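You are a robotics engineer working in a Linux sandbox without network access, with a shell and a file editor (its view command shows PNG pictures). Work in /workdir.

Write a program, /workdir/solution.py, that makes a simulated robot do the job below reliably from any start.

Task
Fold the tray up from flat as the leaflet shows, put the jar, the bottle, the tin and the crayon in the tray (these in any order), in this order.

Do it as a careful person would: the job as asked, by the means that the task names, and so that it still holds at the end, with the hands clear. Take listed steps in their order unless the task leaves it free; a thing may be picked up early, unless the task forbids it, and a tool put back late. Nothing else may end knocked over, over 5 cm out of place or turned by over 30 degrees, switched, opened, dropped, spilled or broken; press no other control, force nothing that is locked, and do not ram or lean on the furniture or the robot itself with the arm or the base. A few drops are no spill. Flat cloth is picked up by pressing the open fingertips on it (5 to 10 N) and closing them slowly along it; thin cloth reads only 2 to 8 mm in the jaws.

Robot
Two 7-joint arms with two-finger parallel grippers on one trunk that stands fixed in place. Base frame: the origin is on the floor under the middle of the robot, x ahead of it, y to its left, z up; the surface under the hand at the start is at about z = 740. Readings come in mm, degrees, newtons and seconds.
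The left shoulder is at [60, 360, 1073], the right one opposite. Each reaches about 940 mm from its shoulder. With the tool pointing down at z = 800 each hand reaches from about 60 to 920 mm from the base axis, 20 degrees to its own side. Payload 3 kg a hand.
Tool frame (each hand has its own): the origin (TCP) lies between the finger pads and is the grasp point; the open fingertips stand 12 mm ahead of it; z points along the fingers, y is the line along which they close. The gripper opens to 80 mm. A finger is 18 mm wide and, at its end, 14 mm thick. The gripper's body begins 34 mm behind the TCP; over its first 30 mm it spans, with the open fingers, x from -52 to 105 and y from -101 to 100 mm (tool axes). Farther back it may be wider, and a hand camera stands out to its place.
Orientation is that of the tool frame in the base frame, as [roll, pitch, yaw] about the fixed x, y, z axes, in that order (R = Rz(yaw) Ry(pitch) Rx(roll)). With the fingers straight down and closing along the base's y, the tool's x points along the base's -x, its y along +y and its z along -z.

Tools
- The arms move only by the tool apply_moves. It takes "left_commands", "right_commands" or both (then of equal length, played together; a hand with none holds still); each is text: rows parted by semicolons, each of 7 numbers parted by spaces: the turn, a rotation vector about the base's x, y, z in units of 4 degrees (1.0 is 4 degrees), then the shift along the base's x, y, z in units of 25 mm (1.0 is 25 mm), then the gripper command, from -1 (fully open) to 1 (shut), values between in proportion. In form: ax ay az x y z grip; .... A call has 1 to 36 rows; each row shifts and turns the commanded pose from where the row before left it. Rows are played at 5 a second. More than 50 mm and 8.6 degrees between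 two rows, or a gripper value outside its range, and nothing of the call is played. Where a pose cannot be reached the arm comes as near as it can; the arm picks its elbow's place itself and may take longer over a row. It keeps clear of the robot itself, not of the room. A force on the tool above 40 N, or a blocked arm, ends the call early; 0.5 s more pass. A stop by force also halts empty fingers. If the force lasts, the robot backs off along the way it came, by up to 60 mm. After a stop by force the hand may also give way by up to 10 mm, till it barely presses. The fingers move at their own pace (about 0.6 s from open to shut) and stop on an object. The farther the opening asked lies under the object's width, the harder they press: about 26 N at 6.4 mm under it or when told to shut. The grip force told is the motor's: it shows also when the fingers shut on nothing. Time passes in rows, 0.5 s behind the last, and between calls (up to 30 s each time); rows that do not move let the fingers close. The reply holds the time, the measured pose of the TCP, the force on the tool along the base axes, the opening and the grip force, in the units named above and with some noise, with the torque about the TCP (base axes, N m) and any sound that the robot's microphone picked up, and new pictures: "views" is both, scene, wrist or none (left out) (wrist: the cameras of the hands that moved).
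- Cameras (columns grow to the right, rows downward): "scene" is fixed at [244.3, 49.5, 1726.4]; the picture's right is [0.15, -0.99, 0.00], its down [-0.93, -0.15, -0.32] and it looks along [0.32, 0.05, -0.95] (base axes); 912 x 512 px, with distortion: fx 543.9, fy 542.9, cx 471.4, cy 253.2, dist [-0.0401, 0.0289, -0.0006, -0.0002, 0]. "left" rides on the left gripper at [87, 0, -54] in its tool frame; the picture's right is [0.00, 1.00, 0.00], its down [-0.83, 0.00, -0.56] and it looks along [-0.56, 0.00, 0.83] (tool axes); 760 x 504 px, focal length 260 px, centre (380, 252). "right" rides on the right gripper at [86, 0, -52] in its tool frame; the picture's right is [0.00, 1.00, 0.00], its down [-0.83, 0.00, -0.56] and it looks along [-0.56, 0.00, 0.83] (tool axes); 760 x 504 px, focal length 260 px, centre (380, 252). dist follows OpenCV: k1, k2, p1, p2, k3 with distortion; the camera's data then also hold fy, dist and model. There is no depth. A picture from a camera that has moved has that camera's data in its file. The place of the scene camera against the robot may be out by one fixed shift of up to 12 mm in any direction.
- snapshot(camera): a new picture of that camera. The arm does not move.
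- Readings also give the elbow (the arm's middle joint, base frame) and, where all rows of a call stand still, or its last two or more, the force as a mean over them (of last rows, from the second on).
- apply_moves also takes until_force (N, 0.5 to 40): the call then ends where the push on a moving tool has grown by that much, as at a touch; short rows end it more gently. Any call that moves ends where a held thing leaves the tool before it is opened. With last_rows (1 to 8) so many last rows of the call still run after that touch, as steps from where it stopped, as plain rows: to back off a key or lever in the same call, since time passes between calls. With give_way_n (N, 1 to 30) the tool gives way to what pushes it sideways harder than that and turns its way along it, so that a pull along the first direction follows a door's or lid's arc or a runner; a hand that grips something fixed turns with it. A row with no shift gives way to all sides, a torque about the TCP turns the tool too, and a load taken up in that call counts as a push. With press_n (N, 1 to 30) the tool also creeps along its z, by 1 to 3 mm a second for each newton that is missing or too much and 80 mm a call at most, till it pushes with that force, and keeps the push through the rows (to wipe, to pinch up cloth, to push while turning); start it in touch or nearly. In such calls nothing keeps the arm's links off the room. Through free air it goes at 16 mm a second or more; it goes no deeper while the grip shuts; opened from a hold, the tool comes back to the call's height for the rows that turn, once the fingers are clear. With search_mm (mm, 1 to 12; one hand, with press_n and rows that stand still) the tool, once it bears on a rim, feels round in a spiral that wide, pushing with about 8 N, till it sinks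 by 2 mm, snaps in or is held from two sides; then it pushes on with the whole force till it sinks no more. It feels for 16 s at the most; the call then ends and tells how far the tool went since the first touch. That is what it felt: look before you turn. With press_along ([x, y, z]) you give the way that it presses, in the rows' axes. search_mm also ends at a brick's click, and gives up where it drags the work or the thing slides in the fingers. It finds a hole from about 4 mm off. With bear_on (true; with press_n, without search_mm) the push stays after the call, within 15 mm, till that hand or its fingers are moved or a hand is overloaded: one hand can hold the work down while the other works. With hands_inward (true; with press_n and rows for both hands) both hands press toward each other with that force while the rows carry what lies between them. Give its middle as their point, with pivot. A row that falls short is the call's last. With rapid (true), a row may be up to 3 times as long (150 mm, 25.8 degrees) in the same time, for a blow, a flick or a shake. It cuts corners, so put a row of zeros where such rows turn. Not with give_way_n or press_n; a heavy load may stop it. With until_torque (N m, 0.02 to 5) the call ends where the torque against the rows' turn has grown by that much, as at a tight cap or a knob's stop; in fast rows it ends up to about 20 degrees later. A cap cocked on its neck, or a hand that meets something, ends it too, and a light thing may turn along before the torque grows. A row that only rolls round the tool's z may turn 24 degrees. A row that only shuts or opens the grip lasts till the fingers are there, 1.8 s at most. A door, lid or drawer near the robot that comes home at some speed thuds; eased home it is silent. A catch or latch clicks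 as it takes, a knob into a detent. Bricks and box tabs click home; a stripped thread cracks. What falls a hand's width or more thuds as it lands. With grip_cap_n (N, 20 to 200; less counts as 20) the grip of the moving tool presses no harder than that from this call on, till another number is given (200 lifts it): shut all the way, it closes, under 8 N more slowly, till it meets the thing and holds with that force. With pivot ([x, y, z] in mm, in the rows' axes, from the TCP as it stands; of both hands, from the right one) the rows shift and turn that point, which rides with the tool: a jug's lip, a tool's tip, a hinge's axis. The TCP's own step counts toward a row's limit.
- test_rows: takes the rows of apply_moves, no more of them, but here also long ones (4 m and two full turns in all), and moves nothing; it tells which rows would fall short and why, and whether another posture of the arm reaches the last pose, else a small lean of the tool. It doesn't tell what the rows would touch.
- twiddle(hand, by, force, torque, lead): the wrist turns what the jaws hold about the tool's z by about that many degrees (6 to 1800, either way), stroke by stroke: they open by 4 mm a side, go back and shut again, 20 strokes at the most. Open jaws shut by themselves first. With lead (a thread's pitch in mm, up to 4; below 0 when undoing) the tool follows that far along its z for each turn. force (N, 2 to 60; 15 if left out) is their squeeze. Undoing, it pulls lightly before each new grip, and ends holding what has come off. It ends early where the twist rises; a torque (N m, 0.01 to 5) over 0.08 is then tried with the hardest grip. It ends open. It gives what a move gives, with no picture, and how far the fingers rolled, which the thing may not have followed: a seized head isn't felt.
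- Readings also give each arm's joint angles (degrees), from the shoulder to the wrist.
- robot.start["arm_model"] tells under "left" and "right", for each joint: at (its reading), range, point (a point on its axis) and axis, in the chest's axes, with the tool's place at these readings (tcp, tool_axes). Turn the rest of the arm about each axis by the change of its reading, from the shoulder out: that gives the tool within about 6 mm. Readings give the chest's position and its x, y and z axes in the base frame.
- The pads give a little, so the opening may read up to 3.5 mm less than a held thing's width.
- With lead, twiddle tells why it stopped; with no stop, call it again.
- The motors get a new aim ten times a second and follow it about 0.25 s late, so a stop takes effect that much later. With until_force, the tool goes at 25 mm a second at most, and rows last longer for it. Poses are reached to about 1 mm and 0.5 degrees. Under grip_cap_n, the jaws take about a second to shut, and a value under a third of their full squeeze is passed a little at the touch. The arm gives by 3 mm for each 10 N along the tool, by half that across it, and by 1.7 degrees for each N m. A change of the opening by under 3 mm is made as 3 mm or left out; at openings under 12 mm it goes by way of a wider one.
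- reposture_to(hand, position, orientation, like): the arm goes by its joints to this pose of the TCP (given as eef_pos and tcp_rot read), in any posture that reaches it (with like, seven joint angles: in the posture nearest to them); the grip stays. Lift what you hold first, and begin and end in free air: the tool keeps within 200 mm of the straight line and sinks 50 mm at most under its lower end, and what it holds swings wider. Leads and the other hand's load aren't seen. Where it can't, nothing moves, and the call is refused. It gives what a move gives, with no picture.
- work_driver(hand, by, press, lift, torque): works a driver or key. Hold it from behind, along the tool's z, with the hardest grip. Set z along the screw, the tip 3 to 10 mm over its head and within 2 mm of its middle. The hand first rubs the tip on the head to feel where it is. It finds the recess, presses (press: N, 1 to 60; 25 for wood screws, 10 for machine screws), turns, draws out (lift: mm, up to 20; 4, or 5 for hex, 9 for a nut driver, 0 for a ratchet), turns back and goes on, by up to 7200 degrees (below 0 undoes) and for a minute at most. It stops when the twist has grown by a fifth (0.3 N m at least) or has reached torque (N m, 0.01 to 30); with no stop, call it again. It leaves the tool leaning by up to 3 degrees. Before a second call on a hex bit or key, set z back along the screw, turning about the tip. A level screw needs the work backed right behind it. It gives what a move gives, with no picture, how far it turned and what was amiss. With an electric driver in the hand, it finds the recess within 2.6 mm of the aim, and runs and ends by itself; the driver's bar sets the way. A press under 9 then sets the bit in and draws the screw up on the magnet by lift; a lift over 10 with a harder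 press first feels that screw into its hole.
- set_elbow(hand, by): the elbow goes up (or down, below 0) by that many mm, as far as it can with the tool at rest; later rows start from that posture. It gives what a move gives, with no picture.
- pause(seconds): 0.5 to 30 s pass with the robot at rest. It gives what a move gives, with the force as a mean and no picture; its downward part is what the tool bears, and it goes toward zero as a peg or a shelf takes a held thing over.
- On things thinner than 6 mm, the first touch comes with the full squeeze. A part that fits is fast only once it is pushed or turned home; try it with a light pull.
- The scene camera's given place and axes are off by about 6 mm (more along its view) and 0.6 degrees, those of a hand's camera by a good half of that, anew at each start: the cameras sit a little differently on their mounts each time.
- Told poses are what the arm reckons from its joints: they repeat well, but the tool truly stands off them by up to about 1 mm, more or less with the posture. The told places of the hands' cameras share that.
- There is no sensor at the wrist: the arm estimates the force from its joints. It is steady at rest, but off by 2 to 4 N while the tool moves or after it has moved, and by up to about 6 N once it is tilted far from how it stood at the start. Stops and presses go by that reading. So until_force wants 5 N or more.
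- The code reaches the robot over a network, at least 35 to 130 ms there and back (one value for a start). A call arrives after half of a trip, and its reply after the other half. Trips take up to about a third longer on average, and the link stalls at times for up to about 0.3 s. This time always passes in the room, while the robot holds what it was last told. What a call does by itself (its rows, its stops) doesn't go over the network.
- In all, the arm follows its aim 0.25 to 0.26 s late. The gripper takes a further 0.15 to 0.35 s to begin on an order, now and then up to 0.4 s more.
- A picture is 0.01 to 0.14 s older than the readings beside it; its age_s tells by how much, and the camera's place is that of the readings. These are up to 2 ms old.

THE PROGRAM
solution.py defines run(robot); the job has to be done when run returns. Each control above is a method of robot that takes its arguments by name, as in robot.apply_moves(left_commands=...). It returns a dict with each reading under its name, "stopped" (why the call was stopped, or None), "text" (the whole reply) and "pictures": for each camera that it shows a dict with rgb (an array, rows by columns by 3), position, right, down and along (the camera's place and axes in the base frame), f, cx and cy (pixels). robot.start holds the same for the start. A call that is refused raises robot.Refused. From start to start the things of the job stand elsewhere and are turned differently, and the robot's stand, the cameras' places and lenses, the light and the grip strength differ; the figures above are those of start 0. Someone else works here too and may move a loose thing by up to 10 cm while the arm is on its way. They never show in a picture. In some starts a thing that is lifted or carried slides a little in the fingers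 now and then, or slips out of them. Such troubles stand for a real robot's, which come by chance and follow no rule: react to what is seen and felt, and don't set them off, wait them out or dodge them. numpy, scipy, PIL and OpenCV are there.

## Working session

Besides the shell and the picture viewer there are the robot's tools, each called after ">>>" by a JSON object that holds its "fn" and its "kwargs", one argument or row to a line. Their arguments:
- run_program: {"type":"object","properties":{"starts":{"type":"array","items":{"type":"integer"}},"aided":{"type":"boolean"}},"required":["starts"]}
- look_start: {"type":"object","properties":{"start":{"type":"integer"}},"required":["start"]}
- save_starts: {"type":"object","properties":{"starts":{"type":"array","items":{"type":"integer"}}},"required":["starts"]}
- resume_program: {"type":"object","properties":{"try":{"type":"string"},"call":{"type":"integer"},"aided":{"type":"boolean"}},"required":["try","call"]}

Start 0 reads:
time_s: 0.0
left_eef_pos: [516.9, 434.3, 998.6]
left_tcp_rot: [180.0, 0.0, 179.9]
left_wrist_force: [0.0, 0.0, 0.0]
left_wrist_torque: [0.0, 0.0, 0.0]
left_opening: 79.9
left_grasp_force: 0.0
left_joint angles: [-10.4, -9.0, 1.2, 140.4, 0.2, 48.5, -9.5]
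left_elbow: [91.9, 363.9, 1398.1]
right_eef_pos: [576.2, -100.2, 1092.3]
right_tcp_rot: [-180.0, 0.0, -180.0]
right_wrist_force: [0.0, 0.0, 0.0]
right_wrist_torque: [0.0, 0.0, 0.0]
right_opening: 79.9
right_grasp_force: 0.0
right_joint angles: [22.3, 4.3, 4.5, 110.0, -0.4, 65.7, 27.0]
right_elbow: [155.0, -314.0, 1381.9]
chest position: [0.0, -0.0, 1073.2]
chest axes: [[1.0, -0.0002, 0.0], [0.0002, 1.0, 0.0], [0.0, 0.0, 1.0]]
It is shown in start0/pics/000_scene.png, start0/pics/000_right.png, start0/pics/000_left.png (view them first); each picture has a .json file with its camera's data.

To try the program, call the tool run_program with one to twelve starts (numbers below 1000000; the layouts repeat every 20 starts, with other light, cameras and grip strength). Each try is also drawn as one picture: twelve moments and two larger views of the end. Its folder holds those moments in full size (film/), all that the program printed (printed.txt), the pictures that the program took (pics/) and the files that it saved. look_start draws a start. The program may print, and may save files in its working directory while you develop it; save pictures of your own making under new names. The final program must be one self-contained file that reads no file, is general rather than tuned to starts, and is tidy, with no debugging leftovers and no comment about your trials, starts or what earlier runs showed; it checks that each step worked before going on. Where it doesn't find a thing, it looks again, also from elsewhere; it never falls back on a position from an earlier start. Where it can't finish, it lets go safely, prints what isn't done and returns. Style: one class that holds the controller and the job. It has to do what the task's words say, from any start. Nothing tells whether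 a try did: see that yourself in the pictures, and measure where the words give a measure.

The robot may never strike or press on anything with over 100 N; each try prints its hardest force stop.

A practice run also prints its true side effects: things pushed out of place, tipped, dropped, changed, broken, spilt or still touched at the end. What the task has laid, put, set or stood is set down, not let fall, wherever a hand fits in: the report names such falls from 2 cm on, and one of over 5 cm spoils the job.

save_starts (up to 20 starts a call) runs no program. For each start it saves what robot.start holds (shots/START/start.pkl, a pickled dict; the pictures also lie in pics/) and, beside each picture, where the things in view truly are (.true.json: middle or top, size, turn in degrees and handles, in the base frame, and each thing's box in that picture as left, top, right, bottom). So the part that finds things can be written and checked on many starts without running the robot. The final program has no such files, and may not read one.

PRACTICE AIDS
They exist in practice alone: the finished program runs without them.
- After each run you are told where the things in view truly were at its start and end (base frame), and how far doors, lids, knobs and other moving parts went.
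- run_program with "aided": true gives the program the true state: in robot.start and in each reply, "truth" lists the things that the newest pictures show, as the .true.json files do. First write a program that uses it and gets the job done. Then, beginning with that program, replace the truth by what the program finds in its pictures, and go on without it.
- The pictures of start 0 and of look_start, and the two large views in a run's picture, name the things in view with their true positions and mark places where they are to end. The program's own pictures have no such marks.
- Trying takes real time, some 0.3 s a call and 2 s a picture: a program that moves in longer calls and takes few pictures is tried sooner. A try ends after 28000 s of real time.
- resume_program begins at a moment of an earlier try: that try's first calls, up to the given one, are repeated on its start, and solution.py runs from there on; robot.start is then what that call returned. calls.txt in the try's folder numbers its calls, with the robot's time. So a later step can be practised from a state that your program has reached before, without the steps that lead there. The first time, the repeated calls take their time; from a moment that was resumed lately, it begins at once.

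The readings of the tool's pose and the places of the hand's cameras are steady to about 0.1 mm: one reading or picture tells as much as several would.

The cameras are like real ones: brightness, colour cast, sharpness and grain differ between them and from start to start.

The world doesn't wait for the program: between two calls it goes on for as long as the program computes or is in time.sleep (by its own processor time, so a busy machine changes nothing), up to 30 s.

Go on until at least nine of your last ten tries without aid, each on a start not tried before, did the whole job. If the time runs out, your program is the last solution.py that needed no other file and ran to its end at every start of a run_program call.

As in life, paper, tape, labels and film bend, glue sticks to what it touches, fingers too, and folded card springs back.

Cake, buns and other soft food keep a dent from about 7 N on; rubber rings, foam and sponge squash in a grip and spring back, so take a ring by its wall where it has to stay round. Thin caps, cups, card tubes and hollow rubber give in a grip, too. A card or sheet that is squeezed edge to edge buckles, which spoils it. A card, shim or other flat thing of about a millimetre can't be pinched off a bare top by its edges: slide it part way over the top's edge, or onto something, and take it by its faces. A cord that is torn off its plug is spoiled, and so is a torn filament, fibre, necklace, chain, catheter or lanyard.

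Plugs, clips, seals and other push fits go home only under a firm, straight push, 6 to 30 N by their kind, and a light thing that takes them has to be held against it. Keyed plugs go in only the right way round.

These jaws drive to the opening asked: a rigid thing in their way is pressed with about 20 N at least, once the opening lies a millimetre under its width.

```bash
cd /workdir; ls -laR . | head -50; cat start0/pics/*.json; nproc; python3 -c "import cv2, numpy, scipy; print(cv2.__version__, numpy.__version__, scipy.__version__)"
```

```text
.:
total 16
drwxr-xr-x  4 agent agent 4096 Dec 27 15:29 .
drwxr-xr-x 22 root  root  4096 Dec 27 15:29 ..
drwxr-xr-x  2 agent agent 4096 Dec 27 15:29 pics
drwxr-xr-x  3 agent agent 4096 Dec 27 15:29 start0

./pics:
total 8
drwxr-xr-x 2 agent agent 4096 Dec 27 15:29 .
drwxr-xr-x 4 agent agent 4096 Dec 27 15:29 ..

./start0:
total 12
drwxr-xr-x 3 agent agent 4096 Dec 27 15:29 .
drwxr-xr-x 4 agent agent 4096 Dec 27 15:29 ..
drwxr-xr-x 2 agent agent 4096 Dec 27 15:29 pics

./start0/pics:
total 1816
drwxr-xr-x 2 agent agent   4096 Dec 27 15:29 .
drwxr-xr-x 3 agent agent   4096 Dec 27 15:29 ..
-rw-r--r-- 1 agent agent    192 Jan  1  1970 000_left.json
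-rw-r--r-- 1 agent agent 618487 Jan  1  1970 000_left.png
-rw-r--r-- 1 agent agent    194 Jan  1  1970 000_right.json
-rw-r--r-- 1 agent agent 583035 Jan  1  1970 000_right.png
-rw-r--r-- 1 agent agent    275 Jan  1  1970 000_scene.json
-rw-r--r-- 1 agent agent 634185 Jan  1  1970 000_scene.png
{"position": [429.5, 434.2, 1052.6], "right": [0.0005, 1.0, 0.0011], "down": [0.8277, -0.001, 0.5611], "along": [0.5611, 0.0006, -0.8277], "f": 260.5, "cx": 380.0, "cy": 252.0, "age_s": 0.104}{"position": [490.2, -100.9, 1143.3], "right": [0.0001, 1.0, 0.0008], "down": [0.8278, -0.0005, 0.5609], "along": [0.5609, 0.0006, -0.8278], "f": 260.5, "cx": 380.0, "cy": 252.0, "age_s": 0.104}{"position": [244.3, 49.5, 1726.4], "right": [0.1548, -0.9879, 0.0], "down": [-0.9349, -0.1465, -0.3234], "along": [0.3195, 0.0501, -0.9463], "f": 543.9, "cx": 471.4, "cy": 253.2, "fy": 542.9, "dist": [-0.0401, 0.0289, -0.0006, -0.0002, 0], "model": "radial", "age_s": 0.134}2
4.12.0 2.3.5 1.16.1
```

View /workdir/start0/pics/000_scene.png

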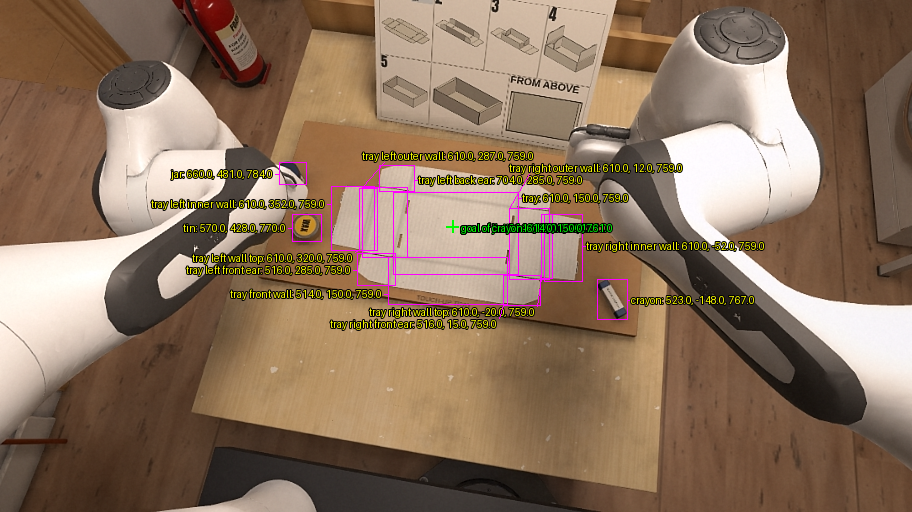

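View /workdir/start0/pics/000_right.png

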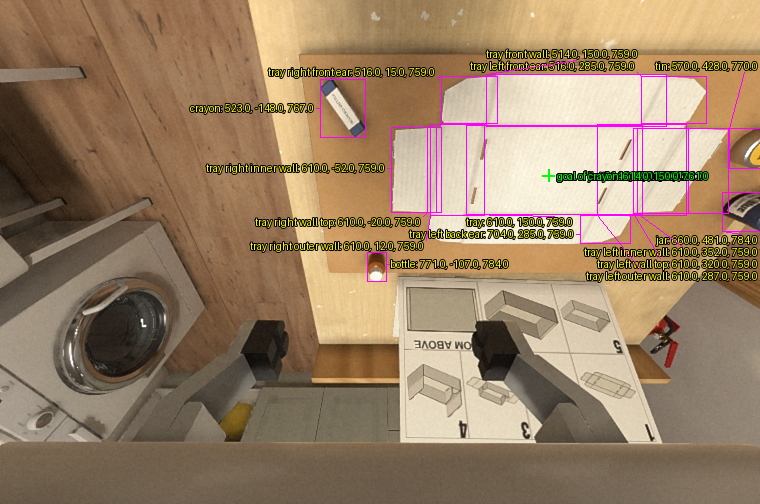

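View /workdir/start0/pics/000_left.png

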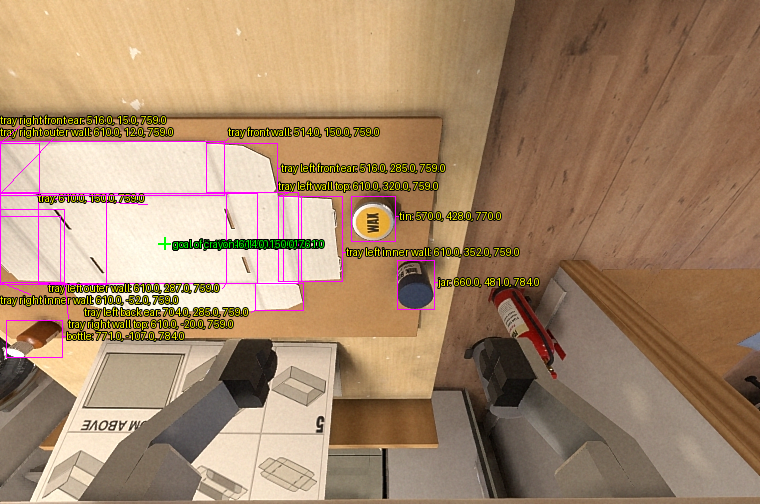

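>>> {"fn": "save_starts", "kwargs": {
  "starts": [0,1,2,3,4,5,6,7,8,9,10,11,12,13,14,15,16,17,18,19]
}}

```text
shots/0: start.pkl, pics/000_scene.true.json, pics/000_right.true.json, pics/000_left.true.json
shots/1: start.pkl, pics/000_scene.true.json, pics/000_right.true.json, pics/000_left.true.json
shots/2: start.pkl, pics/000_scene.true.json, pics/000_right.true.json, pics/000_left.true.json
shots/3: start.pkl, pics/000_scene.true.json, pics/000_right.true.json, pics/000_left.true.json
shots/4: start.pkl, pics/000_scene.true.json, pics/000_right.true.json, pics/000_left.true.json
shots/5: start.pkl, pics/000_scene.true.json, pics/000_right.true.json, pics/000_left.true.json
shots/6: start.pkl, pics/000_scene.true.json, pics/000_right.true.json, pics/000_left.true.json
shots/7: start.pkl, pics/000_scene.true.json, pics/000_right.true.json, pics/000_left.true.json
shots/8: start.pkl, pics/000_scene.true.json, pics/000_right.true.json, pics/000_left.true.json
shots/9: start.pkl, pics/000_scene.true.json, pics/000_right.true.json, pics/000_left.true.json
shots/10: start.pkl, pics/000_scene.true.json, pics/000_right.true.json, pics/000_left.true.json
shots/11: start.pkl, pics/000_scene.true.json, pics/000_right.true.json, pics/000_left.true.json
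shots/12: start.pkl, pics/000_scene.true.json, pics/000_right.true.json, pics/000_left.true.json
shots/13: start.pkl, pics/000_scene.true.json, pics/000_right.true.json, pics/000_left.true.json
shots/14: start.pkl, pics/000_scene.true.json, pics/000_right.true.json, pics/000_left.true.json
shots/15: start.pkl, pics/000_scene.true.json, pics/000_right.true.json, pics/000_left.true.json
shots/16: start.pkl, pics/000_scene.true.json, pics/000_right.true.json, pics/000_left.true.json
shots/17: start.pkl, pics/000_scene.true.json, pics/000_right.true.json, pics/000_left.true.json
shots/18: start.pkl, pics/000_scene.true.json, pics/000_right.true.json, pics/000_left.true.json
shots/19: start.pkl, pics/000_scene.true.json, pics/000_right.true.json, pics/000_left.true.json
```

```bash
cd /workdir; ls shots/0/pics; cat shots/0/pics/000_scene.true.json; echo; python3 -c "
import pickle
d=pickle.load(open('shots/0/start.pkl','rb'))
for k,v in d.items():
    if k=='pictures':
        for c,p in v.items(): print(c,{a:b for a,b in p.items() if a!='rgb'})
    else: print(k,v)
"
```

```text
000_left.json
000_left.png
000_left.true.json
000_right.json
000_right.png
000_right.true.json
000_scene.json
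000_scene.png
000_scene.true.json
{"time_s": 0.0, "things": [{"name": "tray", "centre": [610.0, 150.0, 759.0], "size": [216.0, 133.0, 3.0], "yaw": -90.0, "tilt": 0, "foot_top_z": [758.0, 761.0], "box": [393, 192, 518, 274]}, {"name": "jar", "centre": [660.0, 481.0, 784.0], "size": [45.0, 45.0, 52.0], "yaw": -46.0, "tilt": 0, "foot_top_z": [758.0, 809.0], "box": [279, 162, 306, 184]}, {"name": "tray inside", "top": [614.0, 150.0, 761.0], "size": [172.0, 106.0], "yaw": -90.0}, {"name": "bottle", "centre": [771.0, -107.0, 784.0], "size": [33.0, 33.0, 52.0], "yaw": 103.0, "tilt": 0, "foot_top_z": [758.0, 810.0]}, {"name": "tin", "centre": [570.0, 428.0, 770.0], "size": [50.0, 50.0, 24.0], "yaw": -179.0, "tilt": 0, "foot_top_z": [758.0, 781.0], "box": [292, 214, 321, 241]}, {"name": "crayon", "centre": [523.0, -148.0, 767.0], "size": [70.0, 18.0, 18.0], "yaw": 35.0, "tilt": 0, "foot_top_z": [758.0, 776.0], "box": [597, 279, 627, 319]}, {"name": "tray left inner wall", "centre": [610.0, 352.0, 759.0], "handles": [[610.0, 372.0, 759.0]], "moves": "turns", "axis": [1.0, 0.0, 0.0], "pivot": [610.0, 323.0, 759.0], "now": 0.0, "shut_open": [90.0, 0.0], "box": [331, 186, 374, 250]}, {"name": "tray left wall top", "centre": [610.0, 320.0, 759.0], "moves": "turns", "axis": [1.0, 0.0, 0.0], "pivot": [610.0, 316.0, 759.0], "now": 0.0, "shut_open": [90.0, 0.0], "box": [359, 188, 377, 250]}, {"name": "tray left front ear", "centre": [516.0, 285.0, 759.0], "handles": [[520.0, 309.0, 759.0]], "moves": "turns", "axis": [1.0, 0.0, 0.0], "pivot": [514.0, 255.0, 759.0], "now": 0.0, "shut_open": [90.0, 0.0], "box": [357, 253, 395, 285]}, {"name": "tray left outer wall", "centre": [610.0, 287.0, 759.0], "moves": "turns", "axis": [1.0, 0.0, 0.0], "pivot": [610.0, 258.0, 759.0], "now": 0.0, "shut_open":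 [90.0, 0.0], "box": [362, 187, 407, 257]}, {"name": "tray right inner wall", "centre": [610.0, -52.0, 759.0], "handles": [[610.0, -73.0, 759.0]], "moves": "turns", "axis": [-1.0, 0.0, 0.0], "pivot": [610.0, -23.0, 759.0], "now": 0.0, "shut_open": [90.0, 0.0], "box": [544, 214, 582, 281]}, {"name": "tray left back ear", "centre": [704.0, 285.0, 759.0], "handles": [[700.0, 309.0, 759.0]], "moves": "turns", "axis": [1.0, 0.0, 0.0], "pivot": [706.0, 255.0, 759.0], "now": 0.0, "shut_open": [90.0, 0.0], "box": [379, 165, 414, 191]}, {"name": "tray right wall top", "centre": [610.0, -20.0, 759.0], "moves": "turns", "axis": [-1.0, 0.0, 0.0], "pivot": [610.0, -16.0, 759.0], "now": 0.0, "shut_open": [90.0, 0.0], "box": [541, 214, 552, 278]}, {"name": "tray right outer wall", "centre": [610.0, 12.0, 759.0], "moves": "turns", "axis": [-1.0, 0.0, 0.0], "pivot": [610.0, 42.0, 759.0], "now": 0.0, "shut_open": [90.0, 0.0], "box": [509, 208, 549, 279]}, {"name": "tray right front ear", "centre": [516.0, 15.0, 759.0], "handles": [[520.0, -10.0, 759.0]], "moves": "turns", "axis": [-1.0, 0.0, 0.0], "pivot": [514.0, 45.0, 759.0], "now": 0.0, "shut_open": [90.0, 0.0], "box": [503, 275, 540, 305]}, {"name": "tray front wall", "centre": [514.0, 150.0, 759.0], "moves": "turns", "axis": [0.0, 1.0, 0.0], "pivot": [544.0, 150.0, 759.0], "now": 0.0, "shut_open": [90.0, 0.0], "box": [388, 257, 507, 304]}]}
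stopped None
text time_s: 0.0
left_eef_pos: [516.9, 434.3, 998.6]
left_tcp_rot: [180.0, 0.0, 179.9]
left_wrist_force: [0.0, 0.0, 0.0]
left_wrist_torque: [0.0, 0.0, 0.0]
left_opening: 79.9
left_grasp_force: 0.0
left_joint angles: [-10.4, -9.0, 1.2, 140.4, 0.2, 48.5, -9.5]
left_elbow: [91.9, 363.9, 1398.1]
right_eef_pos: [576.2, -100.2, 1092.3]
right_tcp_rot: [-180.0, 0.0, -180.0]
right_wrist_force: [0.0, 0.0, 0.0]
right_wrist_torque: [0.0, 0.0, 0.0]
right_opening: 79.9
right_grasp_force: 0.0
right_joint angles: [22.3, 4.3, 4.5, 110.0, -0.4, 65.7, 27.0]
right_elbow: [155.0, -314.0, 1381.9]
chest position: [0.0, -0.0, 1073.2]
chest axes: [[1.0, -0.0002, 0.0], [0.0002, 1.0, 0.0], [0.0, 0.0, 1.0]]
time_s 0.0
left_eef_pos [516.9, 434.3, 998.6]
left_tcp_rot [180.0, 0.0, 179.9]
left_wrist_force [0.0, 0.0, 0.0]
left_wrist_torque [0.0, 0.0, 0.0]
left_opening 79.9
left_grasp_force 0.0
left_joint angles [-10.4, -9.0, 1.2, 140.4, 0.2, 48.5, -9.5]
left_elbow [91.9, 363.9, 1398.1]
right_eef_pos [576.2, -100.2, 1092.3]
right_tcp_rot [-180.0, 0.0, -180.0]
right_wrist_force [0.0, 0.0, 0.0]
right_wrist_torque [0.0, 0.0, 0.0]
right_opening 79.9
right_grasp_force 0.0
right_joint angles [22.3, 4.3, 4.5, 110.0, -0.4, 65.7, 27.0]
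right_elbow [155.0, -314.0, 1381.9]
chest position [0.0, -0.0, 1073.2]
chest axes [[1.0, -0.0002, 0.0], [0.0002, 1.0, 0.0], [0.0, 0.0, 1.0]]
scene {'position': array([ 244.3,   49.5, 1726.4]), 'right': array([ 0.1548, -0.9879,  0.    ]), 'down': array([-0.9349, -0.1465, -0.3234]), 'along': array([ 0.3195,  0.0501, -0.9463]), 'f': 543.9, 'cx': 471.4, 'cy': 253.2, 'fy': 542.9, 'dist': array([-0.0401,  0.0289, -0.0006, -0.0002,  0.    ]), 'model': 'radial', 'age_s': 0.134}
right {'position': array([ 490.2, -100.9, 1143.3]), 'right': array([1.e-04, 1.e+00, 8.e-04]), 'down': array([ 8.278e-01, -5.000e-04,  5.609e-01]), 'along': array([ 5.609e-01,  6.000e-04, -8.278e-01]), 'f': 260.5, 'cx': 380.0, 'cy': 252.0, 'age_s': 0.104}
left {'position': array([ 429.5,  434.2, 1052.6]), 'right': array([5.0e-04, 1.0e+00, 1.1e-03]), 'down': array([ 0.8277, -0.001 ,  0.5611]), 'along': array([ 5.611e-01,  6.000e-04, -8.277e-01]), 'f': 260.5, 'cx': 380.0, 'cy': 252.0, 'age_s': 0.104}
arm_model {'left': {'at': [-10.43, -8.98, 1.16, 140.44, 0.24, 48.52, -9.48], 'range': [[-164.0, 164.0], [-99.0, 99.0], [-164.0, 164.0], [6.0, 174.0], [-164.0, 164.0], [-33.0, 179.0], [-209.0, 119.0]], 'point': [[60.0, 360.0, 0.0], [60.0, 360.0, 0.0], [11.5, 351.1, 312.1], [91.9, 364.2, 325.0], [429.7, 420.0, 132.6], [429.7, 420.0, 132.6], [516.6, 434.4, 25.6]], 'axis': [[0.0, 0.0, -1.0], [-0.181, 0.9835, 0.0], [0.1535, 0.0282, -0.9877], [-0.1612, 0.9869, 0.0032], [-0.7392, -0.1229, 0.6622], [-0.1639, 0.9865, 0.0001], [-0.0003, -0.0001, 1.0]], 'slides': [False, False, False, False, False, False, False], 'tcp': [516.6, 434.4, -74.4], 'tool_axes': [[-1.0, 0.0007, -0.0003], [0.0007, 1.0, 0.0001], [0.0003, 0.0001, -1.0]]}, 'right': {'at': [22.33, 4.3, 4.52, 109.98, -0.38, 65.73, 27.01], 'range': [[-164.0, 164.0], [-99.0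, 99.0], [-164.0, 164.0], [6.0, 174.0], [-164.0, 164.0], [-33.0, 179.0], [-209.0, 119.0]], 'point': [[60.0, -360.0, 0.0], [60.0, -360.0, 0.0], [81.9, -351.0, 315.1], [155.3, -313.8, 309.0], [497.7, -140.0, 226.4], [497.7, -140.0, 226.4], [576.1, -100.1, 119.4]], 'axis': [[0.0, 0.0, 1.0], [-0.38, 0.925, 0.0], [0.0693, 0.0285, 0.9972], [-0.4515, 0.8923, 0.0059], [0.8124, 0.4137, -0.4109], [-0.4539, 0.8911, -0.0001], [0.0001, 0.0, -1.0]], 'slides': [False, False, False, False, False, False, False], 'tcp': [576.1, -100.1, 19.4], 'tool_axes': [[-1.0, 0.0003, -0.0001], [0.0003, 1.0, 0.0], [0.0001, 0.0, -1.0]]}}
```

View /workdir/shots/0/pics/000_scene.png

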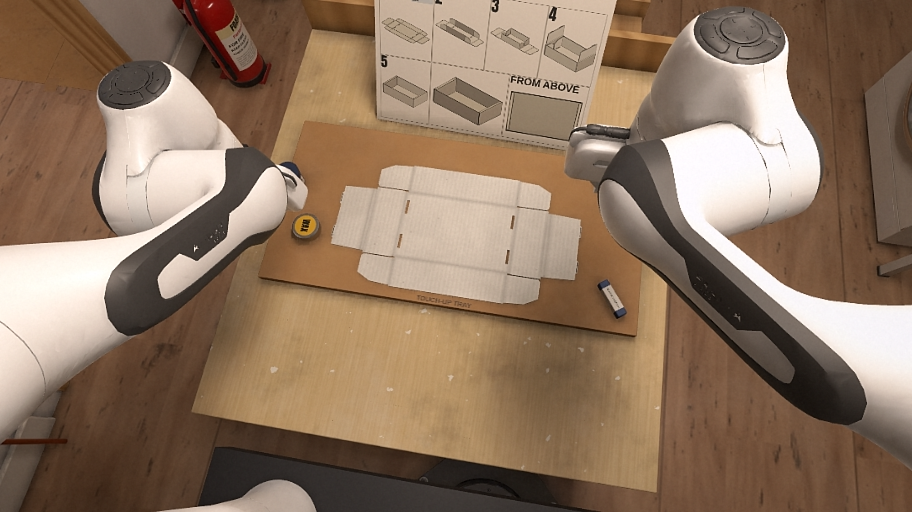

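```bash
cd /workdir; mkdir -p tmp; python3 -c "
import cv2, numpy as np, json
for g in range(0,20,6):
    ims=[cv2.imread(f'shots/{i}/pics/000_scene.png') for i in range(g,min(20,g+6))]
    while len(ims)<6: ims.append(ims[0]*0)
    M=np.vstack([np.hstack(ims[k:k+2]) for k in (0,2,4)])
    cv2.imwrite(f'tmp/sc{g}.jpg',M)
import pickle
for i in range(20):
    T={}
    for c in ('scene','left','right'):
        for t in json.load(open(f'shots/{i}/pics/000_{c}.true.json'))['things']: T[t['name']]=t
    d=pickle.load(open(f'shots/{i}/start.pkl','rb'))
    print(i, d['left_eef_pos'], d['left_tcp_rot'], d['right_eef_pos'],d['right_tcp_rot'], d['chest position'], d['scene']['position'] if 'scene' in d else d['pictures']['scene']['position'])
    for n in ('tray','jar','bottle','tin','crayon'):
        if n in T: print('    ',n,T[n]['centre'],T[n]['size'],T[n]['yaw'],T[n]['foot_top_z'])
    print('    other',[n for n in T if not n.startswith('tray') and n not in ('jar','bottle','tin','crayon')], T['tray inside'])
"
```

```text
0 [516.9, 434.3, 998.6] [180.0, 0.0, 179.9] [576.2, -100.2, 1092.3] [-180.0, 0.0, -180.0] [0.0, -0.0, 1073.2] [ 244.3   49.5 1726.4]
     tray [610.0, 150.0, 759.0] [216.0, 133.0, 3.0] -90.0 [758.0, 761.0]
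     jar [660.0, 481.0, 784.0] [45.0, 45.0, 52.0] -46.0 [758.0, 809.0]
     bottle [771.0, -107.0, 784.0] [33.0, 33.0, 52.0] 103.0 [758.0, 810.0]
     tin [570.0, 428.0, 770.0] [50.0, 50.0, 24.0] -179.0 [758.0, 781.0]
     crayon [523.0, -148.0, 767.0] [70.0, 18.0, 18.0] 35.0 [758.0, 776.0]
    other [] {'name': 'tray inside', 'top': [614.0, 150.0, 761.0], 'size': [172.0, 106.0], 'yaw': -90.0}
1 [649.9, 143.6, 993.1] [-180.0, 0.0, -180.0] [529.3, -253.7, 1088.5] [-180.0, 0.1, -180.0] [-0.0, -0.0, 1073.0] [  47.6 -647.2 1362.2]
     tray [597.0, -42.0, 759.0] [216.0, 133.0, 3.0] -92.0 [758.0, 761.0]
     jar [700.0, 231.0, 784.0] [45.0, 45.0, 52.0] 14.0 [758.0, 809.0]
     bottle [682.0, -344.0, 784.0] [33.0, 33.0, 52.0] -58.0 [758.0, 810.0]
     tin [466.0, 194.0, 770.0] [50.0, 50.0, 24.0] 72.0 [758.0, 781.0]
     crayon [496.0, -379.0, 767.0] [70.0, 18.0, 18.0] 121.0 [758.0, 776.0]
    other ['touch-up tray board'] {'name': 'tray inside', 'top': [601.0, -42.0, 761.0], 'size': [172.0, 106.0], 'yaw': -92.0}
2 [563.2, 332.4, 1001.9] [180.0, 0.0, 180.0] [539.1, -190.3, 1088.5] [180.0, 0.0, -180.0] [-0.1, -0.0, 1073.1] [ 262.3 -128.  1734.7]
     tray [595.0, 75.0, 759.0] [216.0, 133.0, 3.0] -90.0 [758.0, 761.0]
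     jar [742.0, 308.0, 784.0] [45.0, 45.0, 52.0] 155.0 [758.0, 809.0]
     bottle [751.0, -200.0, 784.0] [33.0, 33.0, 52.0] -33.0 [758.0, 810.0]
     tin [550.0, 406.0, 770.0] [50.0, 50.0, 24.0] -21.0 [758.0, 781.0]
     crayon [535.0, -281.0, 765.0] [70.0, 18.0, 18.0] 82.0 [740.0, 789.0]
    other [] {'name': 'tray inside', 'top': [599.0, 75.0, 761.0], 'size': [172.0, 106.0], 'yaw': -90.0}
3 [578.7, 335.7, 1004.8] [180.0, 0.0, 180.0] [406.0, -61.6, 1088.4] [180.0, 0.0, -180.0] [-0.0, -0.1, 1073.1] [ 371.5 -486.  1466.5]
     tray [706.0, 117.0, 759.0] [216.0, 133.0, 3.0] -90.0 [758.0, 761.0]
     jar [825.0, 462.0, 784.0] [45.0, 45.0, 52.0] 122.0 [758.0, 810.0]
     bottle [755.0, -160.0, 784.0] [33.0, 33.0, 52.0] -127.0 [758.0, 810.0]
     tin [622.0, 386.0, 770.0] [50.0, 50.0, 24.0] 76.0 [758.0, 781.0]
     crayon [659.0, -210.0, 767.0] [70.0, 18.0, 18.0] 159.0 [758.0, 776.0]
    other ['touch-up tray board'] {'name': 'tray inside', 'top': [710.0, 117.0, 761.0], 'size': [172.0, 106.0], 'yaw': -90.0}
4 [575.3, 259.5, 1023.6] [179.9, 0.1, 179.9] [552.5, -263.5, 1086.8] [-180.0, 0.0, 180.0] [-0.1, 0.1, 1072.8] [ 431.3  -67.6 1766.7]
     tray [658.0, 41.0, 759.0] [216.0, 133.0, 3.0] -90.0 [758.0, 761.0]
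     jar [817.0, 283.0, 784.0] [45.0, 45.0, 52.0] -125.0 [758.0, 809.0]
     bottle [786.0, -271.0, 784.0] [33.0, 33.0, 52.0] 117.0 [758.0, 810.0]
     tin [533.0, 359.0, 770.0] [50.0, 50.0, 24.0] 179.0 [758.0, 781.0]
     crayon [551.0, -250.0, 767.0] [70.0, 18.0, 18.0] 115.0 [758.0, 776.0]
    other ['touch-up tray board'] {'name': 'tray inside', 'top': [662.0, 41.0, 761.0], 'size': [172.0, 106.0], 'yaw': -90.0}
5 [551.7, 324.6, 1039.2] [180.0, 0.0, 180.0] [586.1, -113.8, 1015.1] [180.0, 0.0, 180.0] [-0.0, 0.1, 1072.9] [ 133.2 1062.8 1526.5]
     tray [695.0, 131.0, 759.0] [216.0, 133.0, 3.0] -92.0 [758.0, 761.0]
     jar [855.0, 384.0, 784.0] [45.0, 45.0, 52.0] 117.0 [758.0, 809.0]
     bottle [810.0, -141.0, 784.0] [33.0, 33.0, 52.0] -49.0 [758.0, 810.0]
     tin [575.0, 374.0, 770.0] [50.0, 50.0, 24.0] -93.0 [758.0, 781.0]
     crayon [542.0, -140.0, 767.0] [70.0, 18.0, 18.0] -59.0 [758.0, 776.0]
    other [] {'name': 'tray inside', 'top': [699.0, 131.0, 761.0], 'size': [172.0, 106.0], 'yaw': -92.0}
6 [470.2, 218.0, 1039.1] [180.0, 0.0, 180.0] [572.7, -245.9, 1056.8] [-180.0, 0.0, 180.0] [0.1, -0.0, 1073.1] [ 337.2  726.1 1857.4]
     tray [750.0, 57.0, 759.0] [216.0, 133.0, 3.0] -91.0 [758.0, 761.0]
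     jar [884.0, 339.0, 784.0] [45.0, 45.0, 52.0] -35.0 [758.0, 809.0]
     bottle [850.0, -227.0, 784.0] [33.0, 33.0, 52.0] 98.0 [758.0, 810.0]
     tin [622.0, 310.0, 770.0] [50.0, 50.0, 24.0] -96.0 [758.0, 781.0]
     crayon [695.0, -271.0, 767.0] [70.0, 18.0, 18.0] -171.0 [758.0, 776.0]
    other [] {'name': 'tray inside', 'top': [754.0, 57.0, 761.0], 'size': [172.0, 106.0], 'yaw': -91.0}
7 [491.2, 269.9, 1029.4] [-180.0, 0.0, 180.0] [574.9, -175.9, 1079.6] [180.0, 0.0, 180.0] [-0.2, -0.0, 1072.9] [ 123.5  976.5 2284.8]
     tray [694.0, 94.0, 759.0] [216.0, 133.0, 3.0] -92.0 [758.0, 761.0]
     jar [789.0, 493.0, 761.0] [45.0, 45.0, 52.0] 177.0 [731.0, 791.0]
     bottle [795.0, -237.0, 784.0] [33.0, 33.0, 52.0] -102.0 [758.0, 810.0]
     tin [636.0, 420.0, 770.0] [50.0, 50.0, 24.0] 26.0 [758.0, 781.0]
     crayon [570.0, -268.0, 749.0] [70.0, 18.0, 18.0] 173.0 [740.0, 758.0]
    other ['touch-up tray board'] {'name': 'tray inside', 'top': [698.0, 93.0, 761.0], 'size': [172.0, 106.0], 'yaw': -92.0}
8 [533.5, 138.0, 1007.8] [-179.9, 0.0, -180.0] [597.6, -333.6, 1051.3] [180.0, 0.0, 180.0] [-0.2, 0.0, 1073.0] [ 498.7  403.1 1623. ]
     tray [693.0, -69.0, 759.0] [216.0, 133.0, 3.0] -93.0 [758.0, 761.0]
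     jar [862.0, 153.0, 784.0] [45.0, 45.0, 52.0] -31.0 [758.0, 809.0]
     bottle [832.0, -359.0, 784.0] [33.0, 33.0, 52.0] -79.0 [758.0, 810.0]
     tin [592.0, 158.0, 770.0] [50.0, 50.0, 24.0] 131.0 [758.0, 781.0]
     crayon [563.0, -378.0, 767.0] [70.0, 18.0, 18.0] -175.0 [758.0, 776.0]
    other [] {'name': 'tray inside', 'top': [697.0, -69.0, 761.0], 'size': [172.0, 106.0], 'yaw': -93.0}
9 [529.0, 336.3, 1011.6] [-180.0, 0.0, -180.0] [505.5, -144.2, 1021.1] [180.0, 0.0, -179.9] [0.2, -0.2, 1073.0] [ 371.6  794.4 1451. ]
     tray [702.0, 162.0, 759.0] [216.0, 133.0, 3.0] -89.0 [758.0, 761.0]
     jar [783.0, 499.0, 784.0] [45.0, 45.0, 52.0] -2.0 [758.0, 809.0]
     bottle [862.0, -167.0, 784.0] [33.0, 33.0, 52.0] 102.0 [758.0, 810.0]
     tin [582.0, 453.0, 770.0] [50.0, 50.0, 24.0] 39.0 [758.0, 781.0]
     crayon [637.0, -177.0, 767.0] [70.0, 18.0, 18.0] 82.0 [758.0, 776.0]
    other [] {'name': 'tray inside', 'top': [706.0, 162.0, 761.0], 'size': [172.0, 106.0], 'yaw': -89.0}
10 [502.1, 183.1, 1041.7] [180.0, 0.0, 179.9] [610.8, -266.5, 1094.4] [-180.0, 0.0, -179.9] [0.0, -0.3, 1073.1] [ 444.4  635.2 1445.2]
     tray [703.0, -35.0, 759.0] [216.0, 133.0, 3.0] -89.0 [758.0, 761.0]
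     jar [839.0, 300.0, 784.0] [45.0, 45.0, 52.0] -38.0 [758.0, 809.0]
     bottle [719.0, -311.0, 784.0] [33.0, 33.0, 52.0] -4.0 [758.0, 810.0]
     tin [597.0, 189.0, 770.0] [50.0, 50.0, 24.0] -118.0 [758.0, 781.0]
     crayon [649.0, -363.0, 767.0] [70.0, 18.0, 18.0] 64.0 [758.0, 776.0]
    other [] {'name': 'tray inside', 'top': [707.0, -35.0, 761.0], 'size': [172.0, 106.0], 'yaw': -89.0}
11 [535.9, 213.1, 1008.4] [-180.0, 0.0, 180.0] [454.7, -260.6, 1048.0] [180.0, 0.1, 179.9] [-0.1, -0.1, 1073.0] [ 140.7  982.2 1547.1]
     tray [597.0, -21.0, 759.0] [216.0, 133.0, 3.0] -89.0 [758.0, 761.0]
     jar [596.0, 328.0, 784.0] [45.0, 45.0, 52.0] 7.0 [758.0, 810.0]
     bottle [744.0, -327.0, 784.0] [33.0, 33.0, 52.0] 63.0 [758.0, 810.0]
     tin [481.0, 267.0, 770.0] [50.0, 50.0, 24.0] 131.0 [758.0, 781.0]
     crayon [505.0, -305.0, 767.0] [70.0, 18.0, 18.0] -137.0 [758.0, 776.0]
    other [] {'name': 'tray inside', 'top': [601.0, -21.0, 761.0], 'size': [172.0, 106.0], 'yaw': -89.0}
12 [505.5, 339.6, 1092.9] [-180.0, 0.1, -180.0] [639.0, -133.0, 1044.6] [-180.0, 0.0, -180.0] [-0.1, -0.1, 1072.9] [ 257.1   58.9 1756.2]
     tray [648.0, 97.0, 759.0] [216.0, 133.0, 3.0] -91.0 [758.0, 761.0]
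     jar [683.0, 401.0, 784.0] [45.0, 45.0, 52.0] -105.0 [758.0, 809.0]
     bottle [682.0, -195.0, 784.0] [33.0, 33.0, 52.0] 16.0 [758.0, 810.0]
     tin [544.0, 430.0, 770.0] [50.0, 50.0, 24.0] 61.0 [758.0, 781.0]
     crayon [559.0, -244.0, 767.0] [70.0, 18.0, 18.0] -23.0 [758.0, 776.0]
    other ['touch-up tray board'] {'name': 'tray inside', 'top': [652.0, 97.0, 761.0], 'size': [172.0, 106.0], 'yaw': -91.0}
13 [505.1, 439.5, 1028.4] [-180.0, 0.0, 180.0] [482.7, -49.6, 991.1] [180.0, 0.0, 179.9] [0.1, -0.0, 1072.9] [ 243.9 -192.1 2062.6]
     tray [603.0, 132.0, 759.0] [216.0, 133.0, 3.0] -91.0 [758.0, 761.0]
     jar [678.0, 395.0, 784.0] [45.0, 45.0, 52.0] -171.0 [758.0, 809.0]
     bottle [636.0, -212.0, 784.0] [33.0, 33.0, 52.0] 142.0 [758.0, 810.0]
     tin [494.0, 496.0, 764.0] [50.0, 50.0, 24.0] 81.0 [737.0, 791.0]
     crayon [463.0, -98.0, 767.0] [70.0, 18.0, 18.0] 13.0 [758.0, 776.0]
    other [] {'name': 'tray inside', 'top': [607.0, 132.0, 761.0], 'size': [172.0, 106.0], 'yaw': -91.0}
14 [487.9, 173.2, 1081.7] [180.0, 0.0, 180.0] [564.9, -309.3, 1020.6] [-179.8, -0.1, -179.8] [0.0, -0.0, 1073.0] [ 355.   880.4 1663. ]
     tray [653.0, -52.0, 759.0] [216.0, 133.0, 3.0] -91.0 [758.0, 761.0]
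     jar [821.0, 249.0, 784.0] [45.0, 45.0, 52.0] -32.0 [758.0, 809.0]
     bottle [808.0, -308.0, 784.0] [33.0, 33.0, 52.0] -88.0 [758.0, 810.0]
     tin [632.0, 240.0, 770.0] [50.0, 50.0, 24.0] 180.0 [758.0, 781.0]
     crayon [542.0, -302.0, 767.0] [70.0, 18.0, 18.0] -99.0 [758.0, 776.0]
    other [] {'name': 'tray inside', 'top': [657.0, -52.0, 761.0], 'size': [172.0, 106.0], 'yaw': -91.0}
15 [528.3, 407.5, 1025.9] [-180.0, 0.0, -180.0] [643.1, -165.0, 1021.5] [-180.0, 0.0, 180.0] [-0.0, -0.3, 1072.9] [ 506.5  127.1 1767. ]
     tray [700.0, 110.0, 759.0] [216.0, 133.0, 3.0] -91.0 [758.0, 761.0]
     jar [694.0, 431.0, 784.0] [45.0, 45.0, 52.0] -76.0 [758.0, 809.0]
     bottle [826.0, -157.0, 784.0] [33.0, 33.0, 52.0] 179.0 [758.0, 810.0]
     tin [593.0, 402.0, 770.0] [50.0, 50.0, 24.0] -79.0 [758.0, 781.0]
     crayon [602.0, -137.0, 767.0] [70.0, 18.0, 18.0] 112.0 [758.0, 776.0]
    other [] {'name': 'tray inside', 'top': [704.0, 110.0, 761.0], 'size': [172.0, 106.0], 'yaw': -91.0}
16 [529.3, 218.2, 1038.0] [-180.0, 0.0, -180.0] [499.3, -186.5, 1043.0] [-180.0, 0.0, 180.0] [0.1, -0.1, 1073.0] [ 132.4  916.1 1513.2]
     tray [656.0, -19.0, 759.0] [216.0, 133.0, 3.0] -90.0 [758.0, 761.0]
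     jar [645.0, 265.0, 784.0] [45.0, 45.0, 52.0] -80.0 [758.0, 809.0]
     bottle [652.0, -299.0, 784.0] [33.0, 33.0, 52.0] 5.0 [758.0, 810.0]
     tin [553.0, 222.0, 770.0] [50.0, 50.0, 24.0] 73.0 [758.0, 781.0]
     crayon [582.0, -347.0, 767.0] [70.0, 18.0, 18.0] -174.0 [758.0, 776.0]
    other [] {'name': 'tray inside', 'top': [660.0, -19.0, 761.0], 'size': [172.0, 106.0], 'yaw': -90.0}
17 [605.6, 245.0, 1076.6] [180.0, -0.1, -180.0] [545.5, -272.6, 1028.8] [-180.0, 0.0, -180.0] [0.1, -0.0, 1073.1] [ 337.8 -159.7 1732.7]
     tray [694.0, 19.0, 759.0] [216.0, 133.0, 3.0] -90.0 [758.0, 761.0]
     jar [729.0, 321.0, 784.0] [45.0, 45.0, 52.0] -56.0 [758.0, 809.0]
     bottle [795.0, -272.0, 784.0] [33.0, 33.0, 52.0] 29.0 [758.0, 810.0]
     tin [562.0, 308.0, 770.0] [50.0, 50.0, 24.0] -22.0 [758.0, 781.0]
     crayon [629.0, -322.0, 767.0] [70.0, 18.0, 18.0] 123.0 [758.0, 776.0]
    other [] {'name': 'tray inside', 'top': [698.0, 19.0, 761.0], 'size': [172.0, 106.0], 'yaw': -90.0}
18 [613.7, 252.0, 1045.6] [180.0, 0.0, -180.0] [564.5, -166.3, 1093.0] [180.0, -0.1, -180.0] [0.1, 0.1, 1073.0] [ 470.5 -627.2 1505.8]
     tray [642.0, 26.0, 759.0] [216.0, 133.0, 3.0] -91.0 [758.0, 761.0]
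     jar [707.0, 306.0, 784.0] [45.0, 45.0, 52.0] -85.0 [758.0, 809.0]
     bottle [687.0, -262.0, 784.0] [33.0, 33.0, 52.0] -96.0 [758.0, 810.0]
     tin [554.0, 389.0, 764.0] [50.0, 50.0, 24.0] 123.0 [733.0, 795.0]
     crayon [557.0, -301.0, 767.0] [70.0, 18.0, 18.0] -125.0 [758.0, 776.0]
    other [] {'name': 'tray inside', 'top': [646.0, 26.0, 761.0], 'size': [172.0, 106.0], 'yaw': -91.0}
19 [617.7, 277.2, 1000.5] [-180.0, 0.0, 180.0] [651.7, -193.5, 1069.9] [180.0, 0.0, 180.0] [-0.2, 0.1, 1073.1] [ 244.3 1020.3 1591.8]
     tray [696.0, 38.0, 759.0] [216.0, 133.0, 3.0] -92.0 [758.0, 761.0]
     jar [850.0, 352.0, 784.0] [45.0, 45.0, 52.0] -8.0 [758.0, 809.0]
     bottle [804.0, -295.0, 784.0] [33.0, 33.0, 52.0] 49.0 [758.0, 810.0]
     tin [655.0, 358.0, 770.0] [50.0, 50.0, 24.0] 157.0 [758.0, 781.0]
     crayon [555.0, -282.0, 767.0] [70.0, 18.0, 18.0] -153.0 [758.0, 776.0]
    other [] {'name': 'tray inside', 'top': [700.0, 38.0, 761.0], 'size': [172.0, 106.0], 'yaw': -92.0}
```

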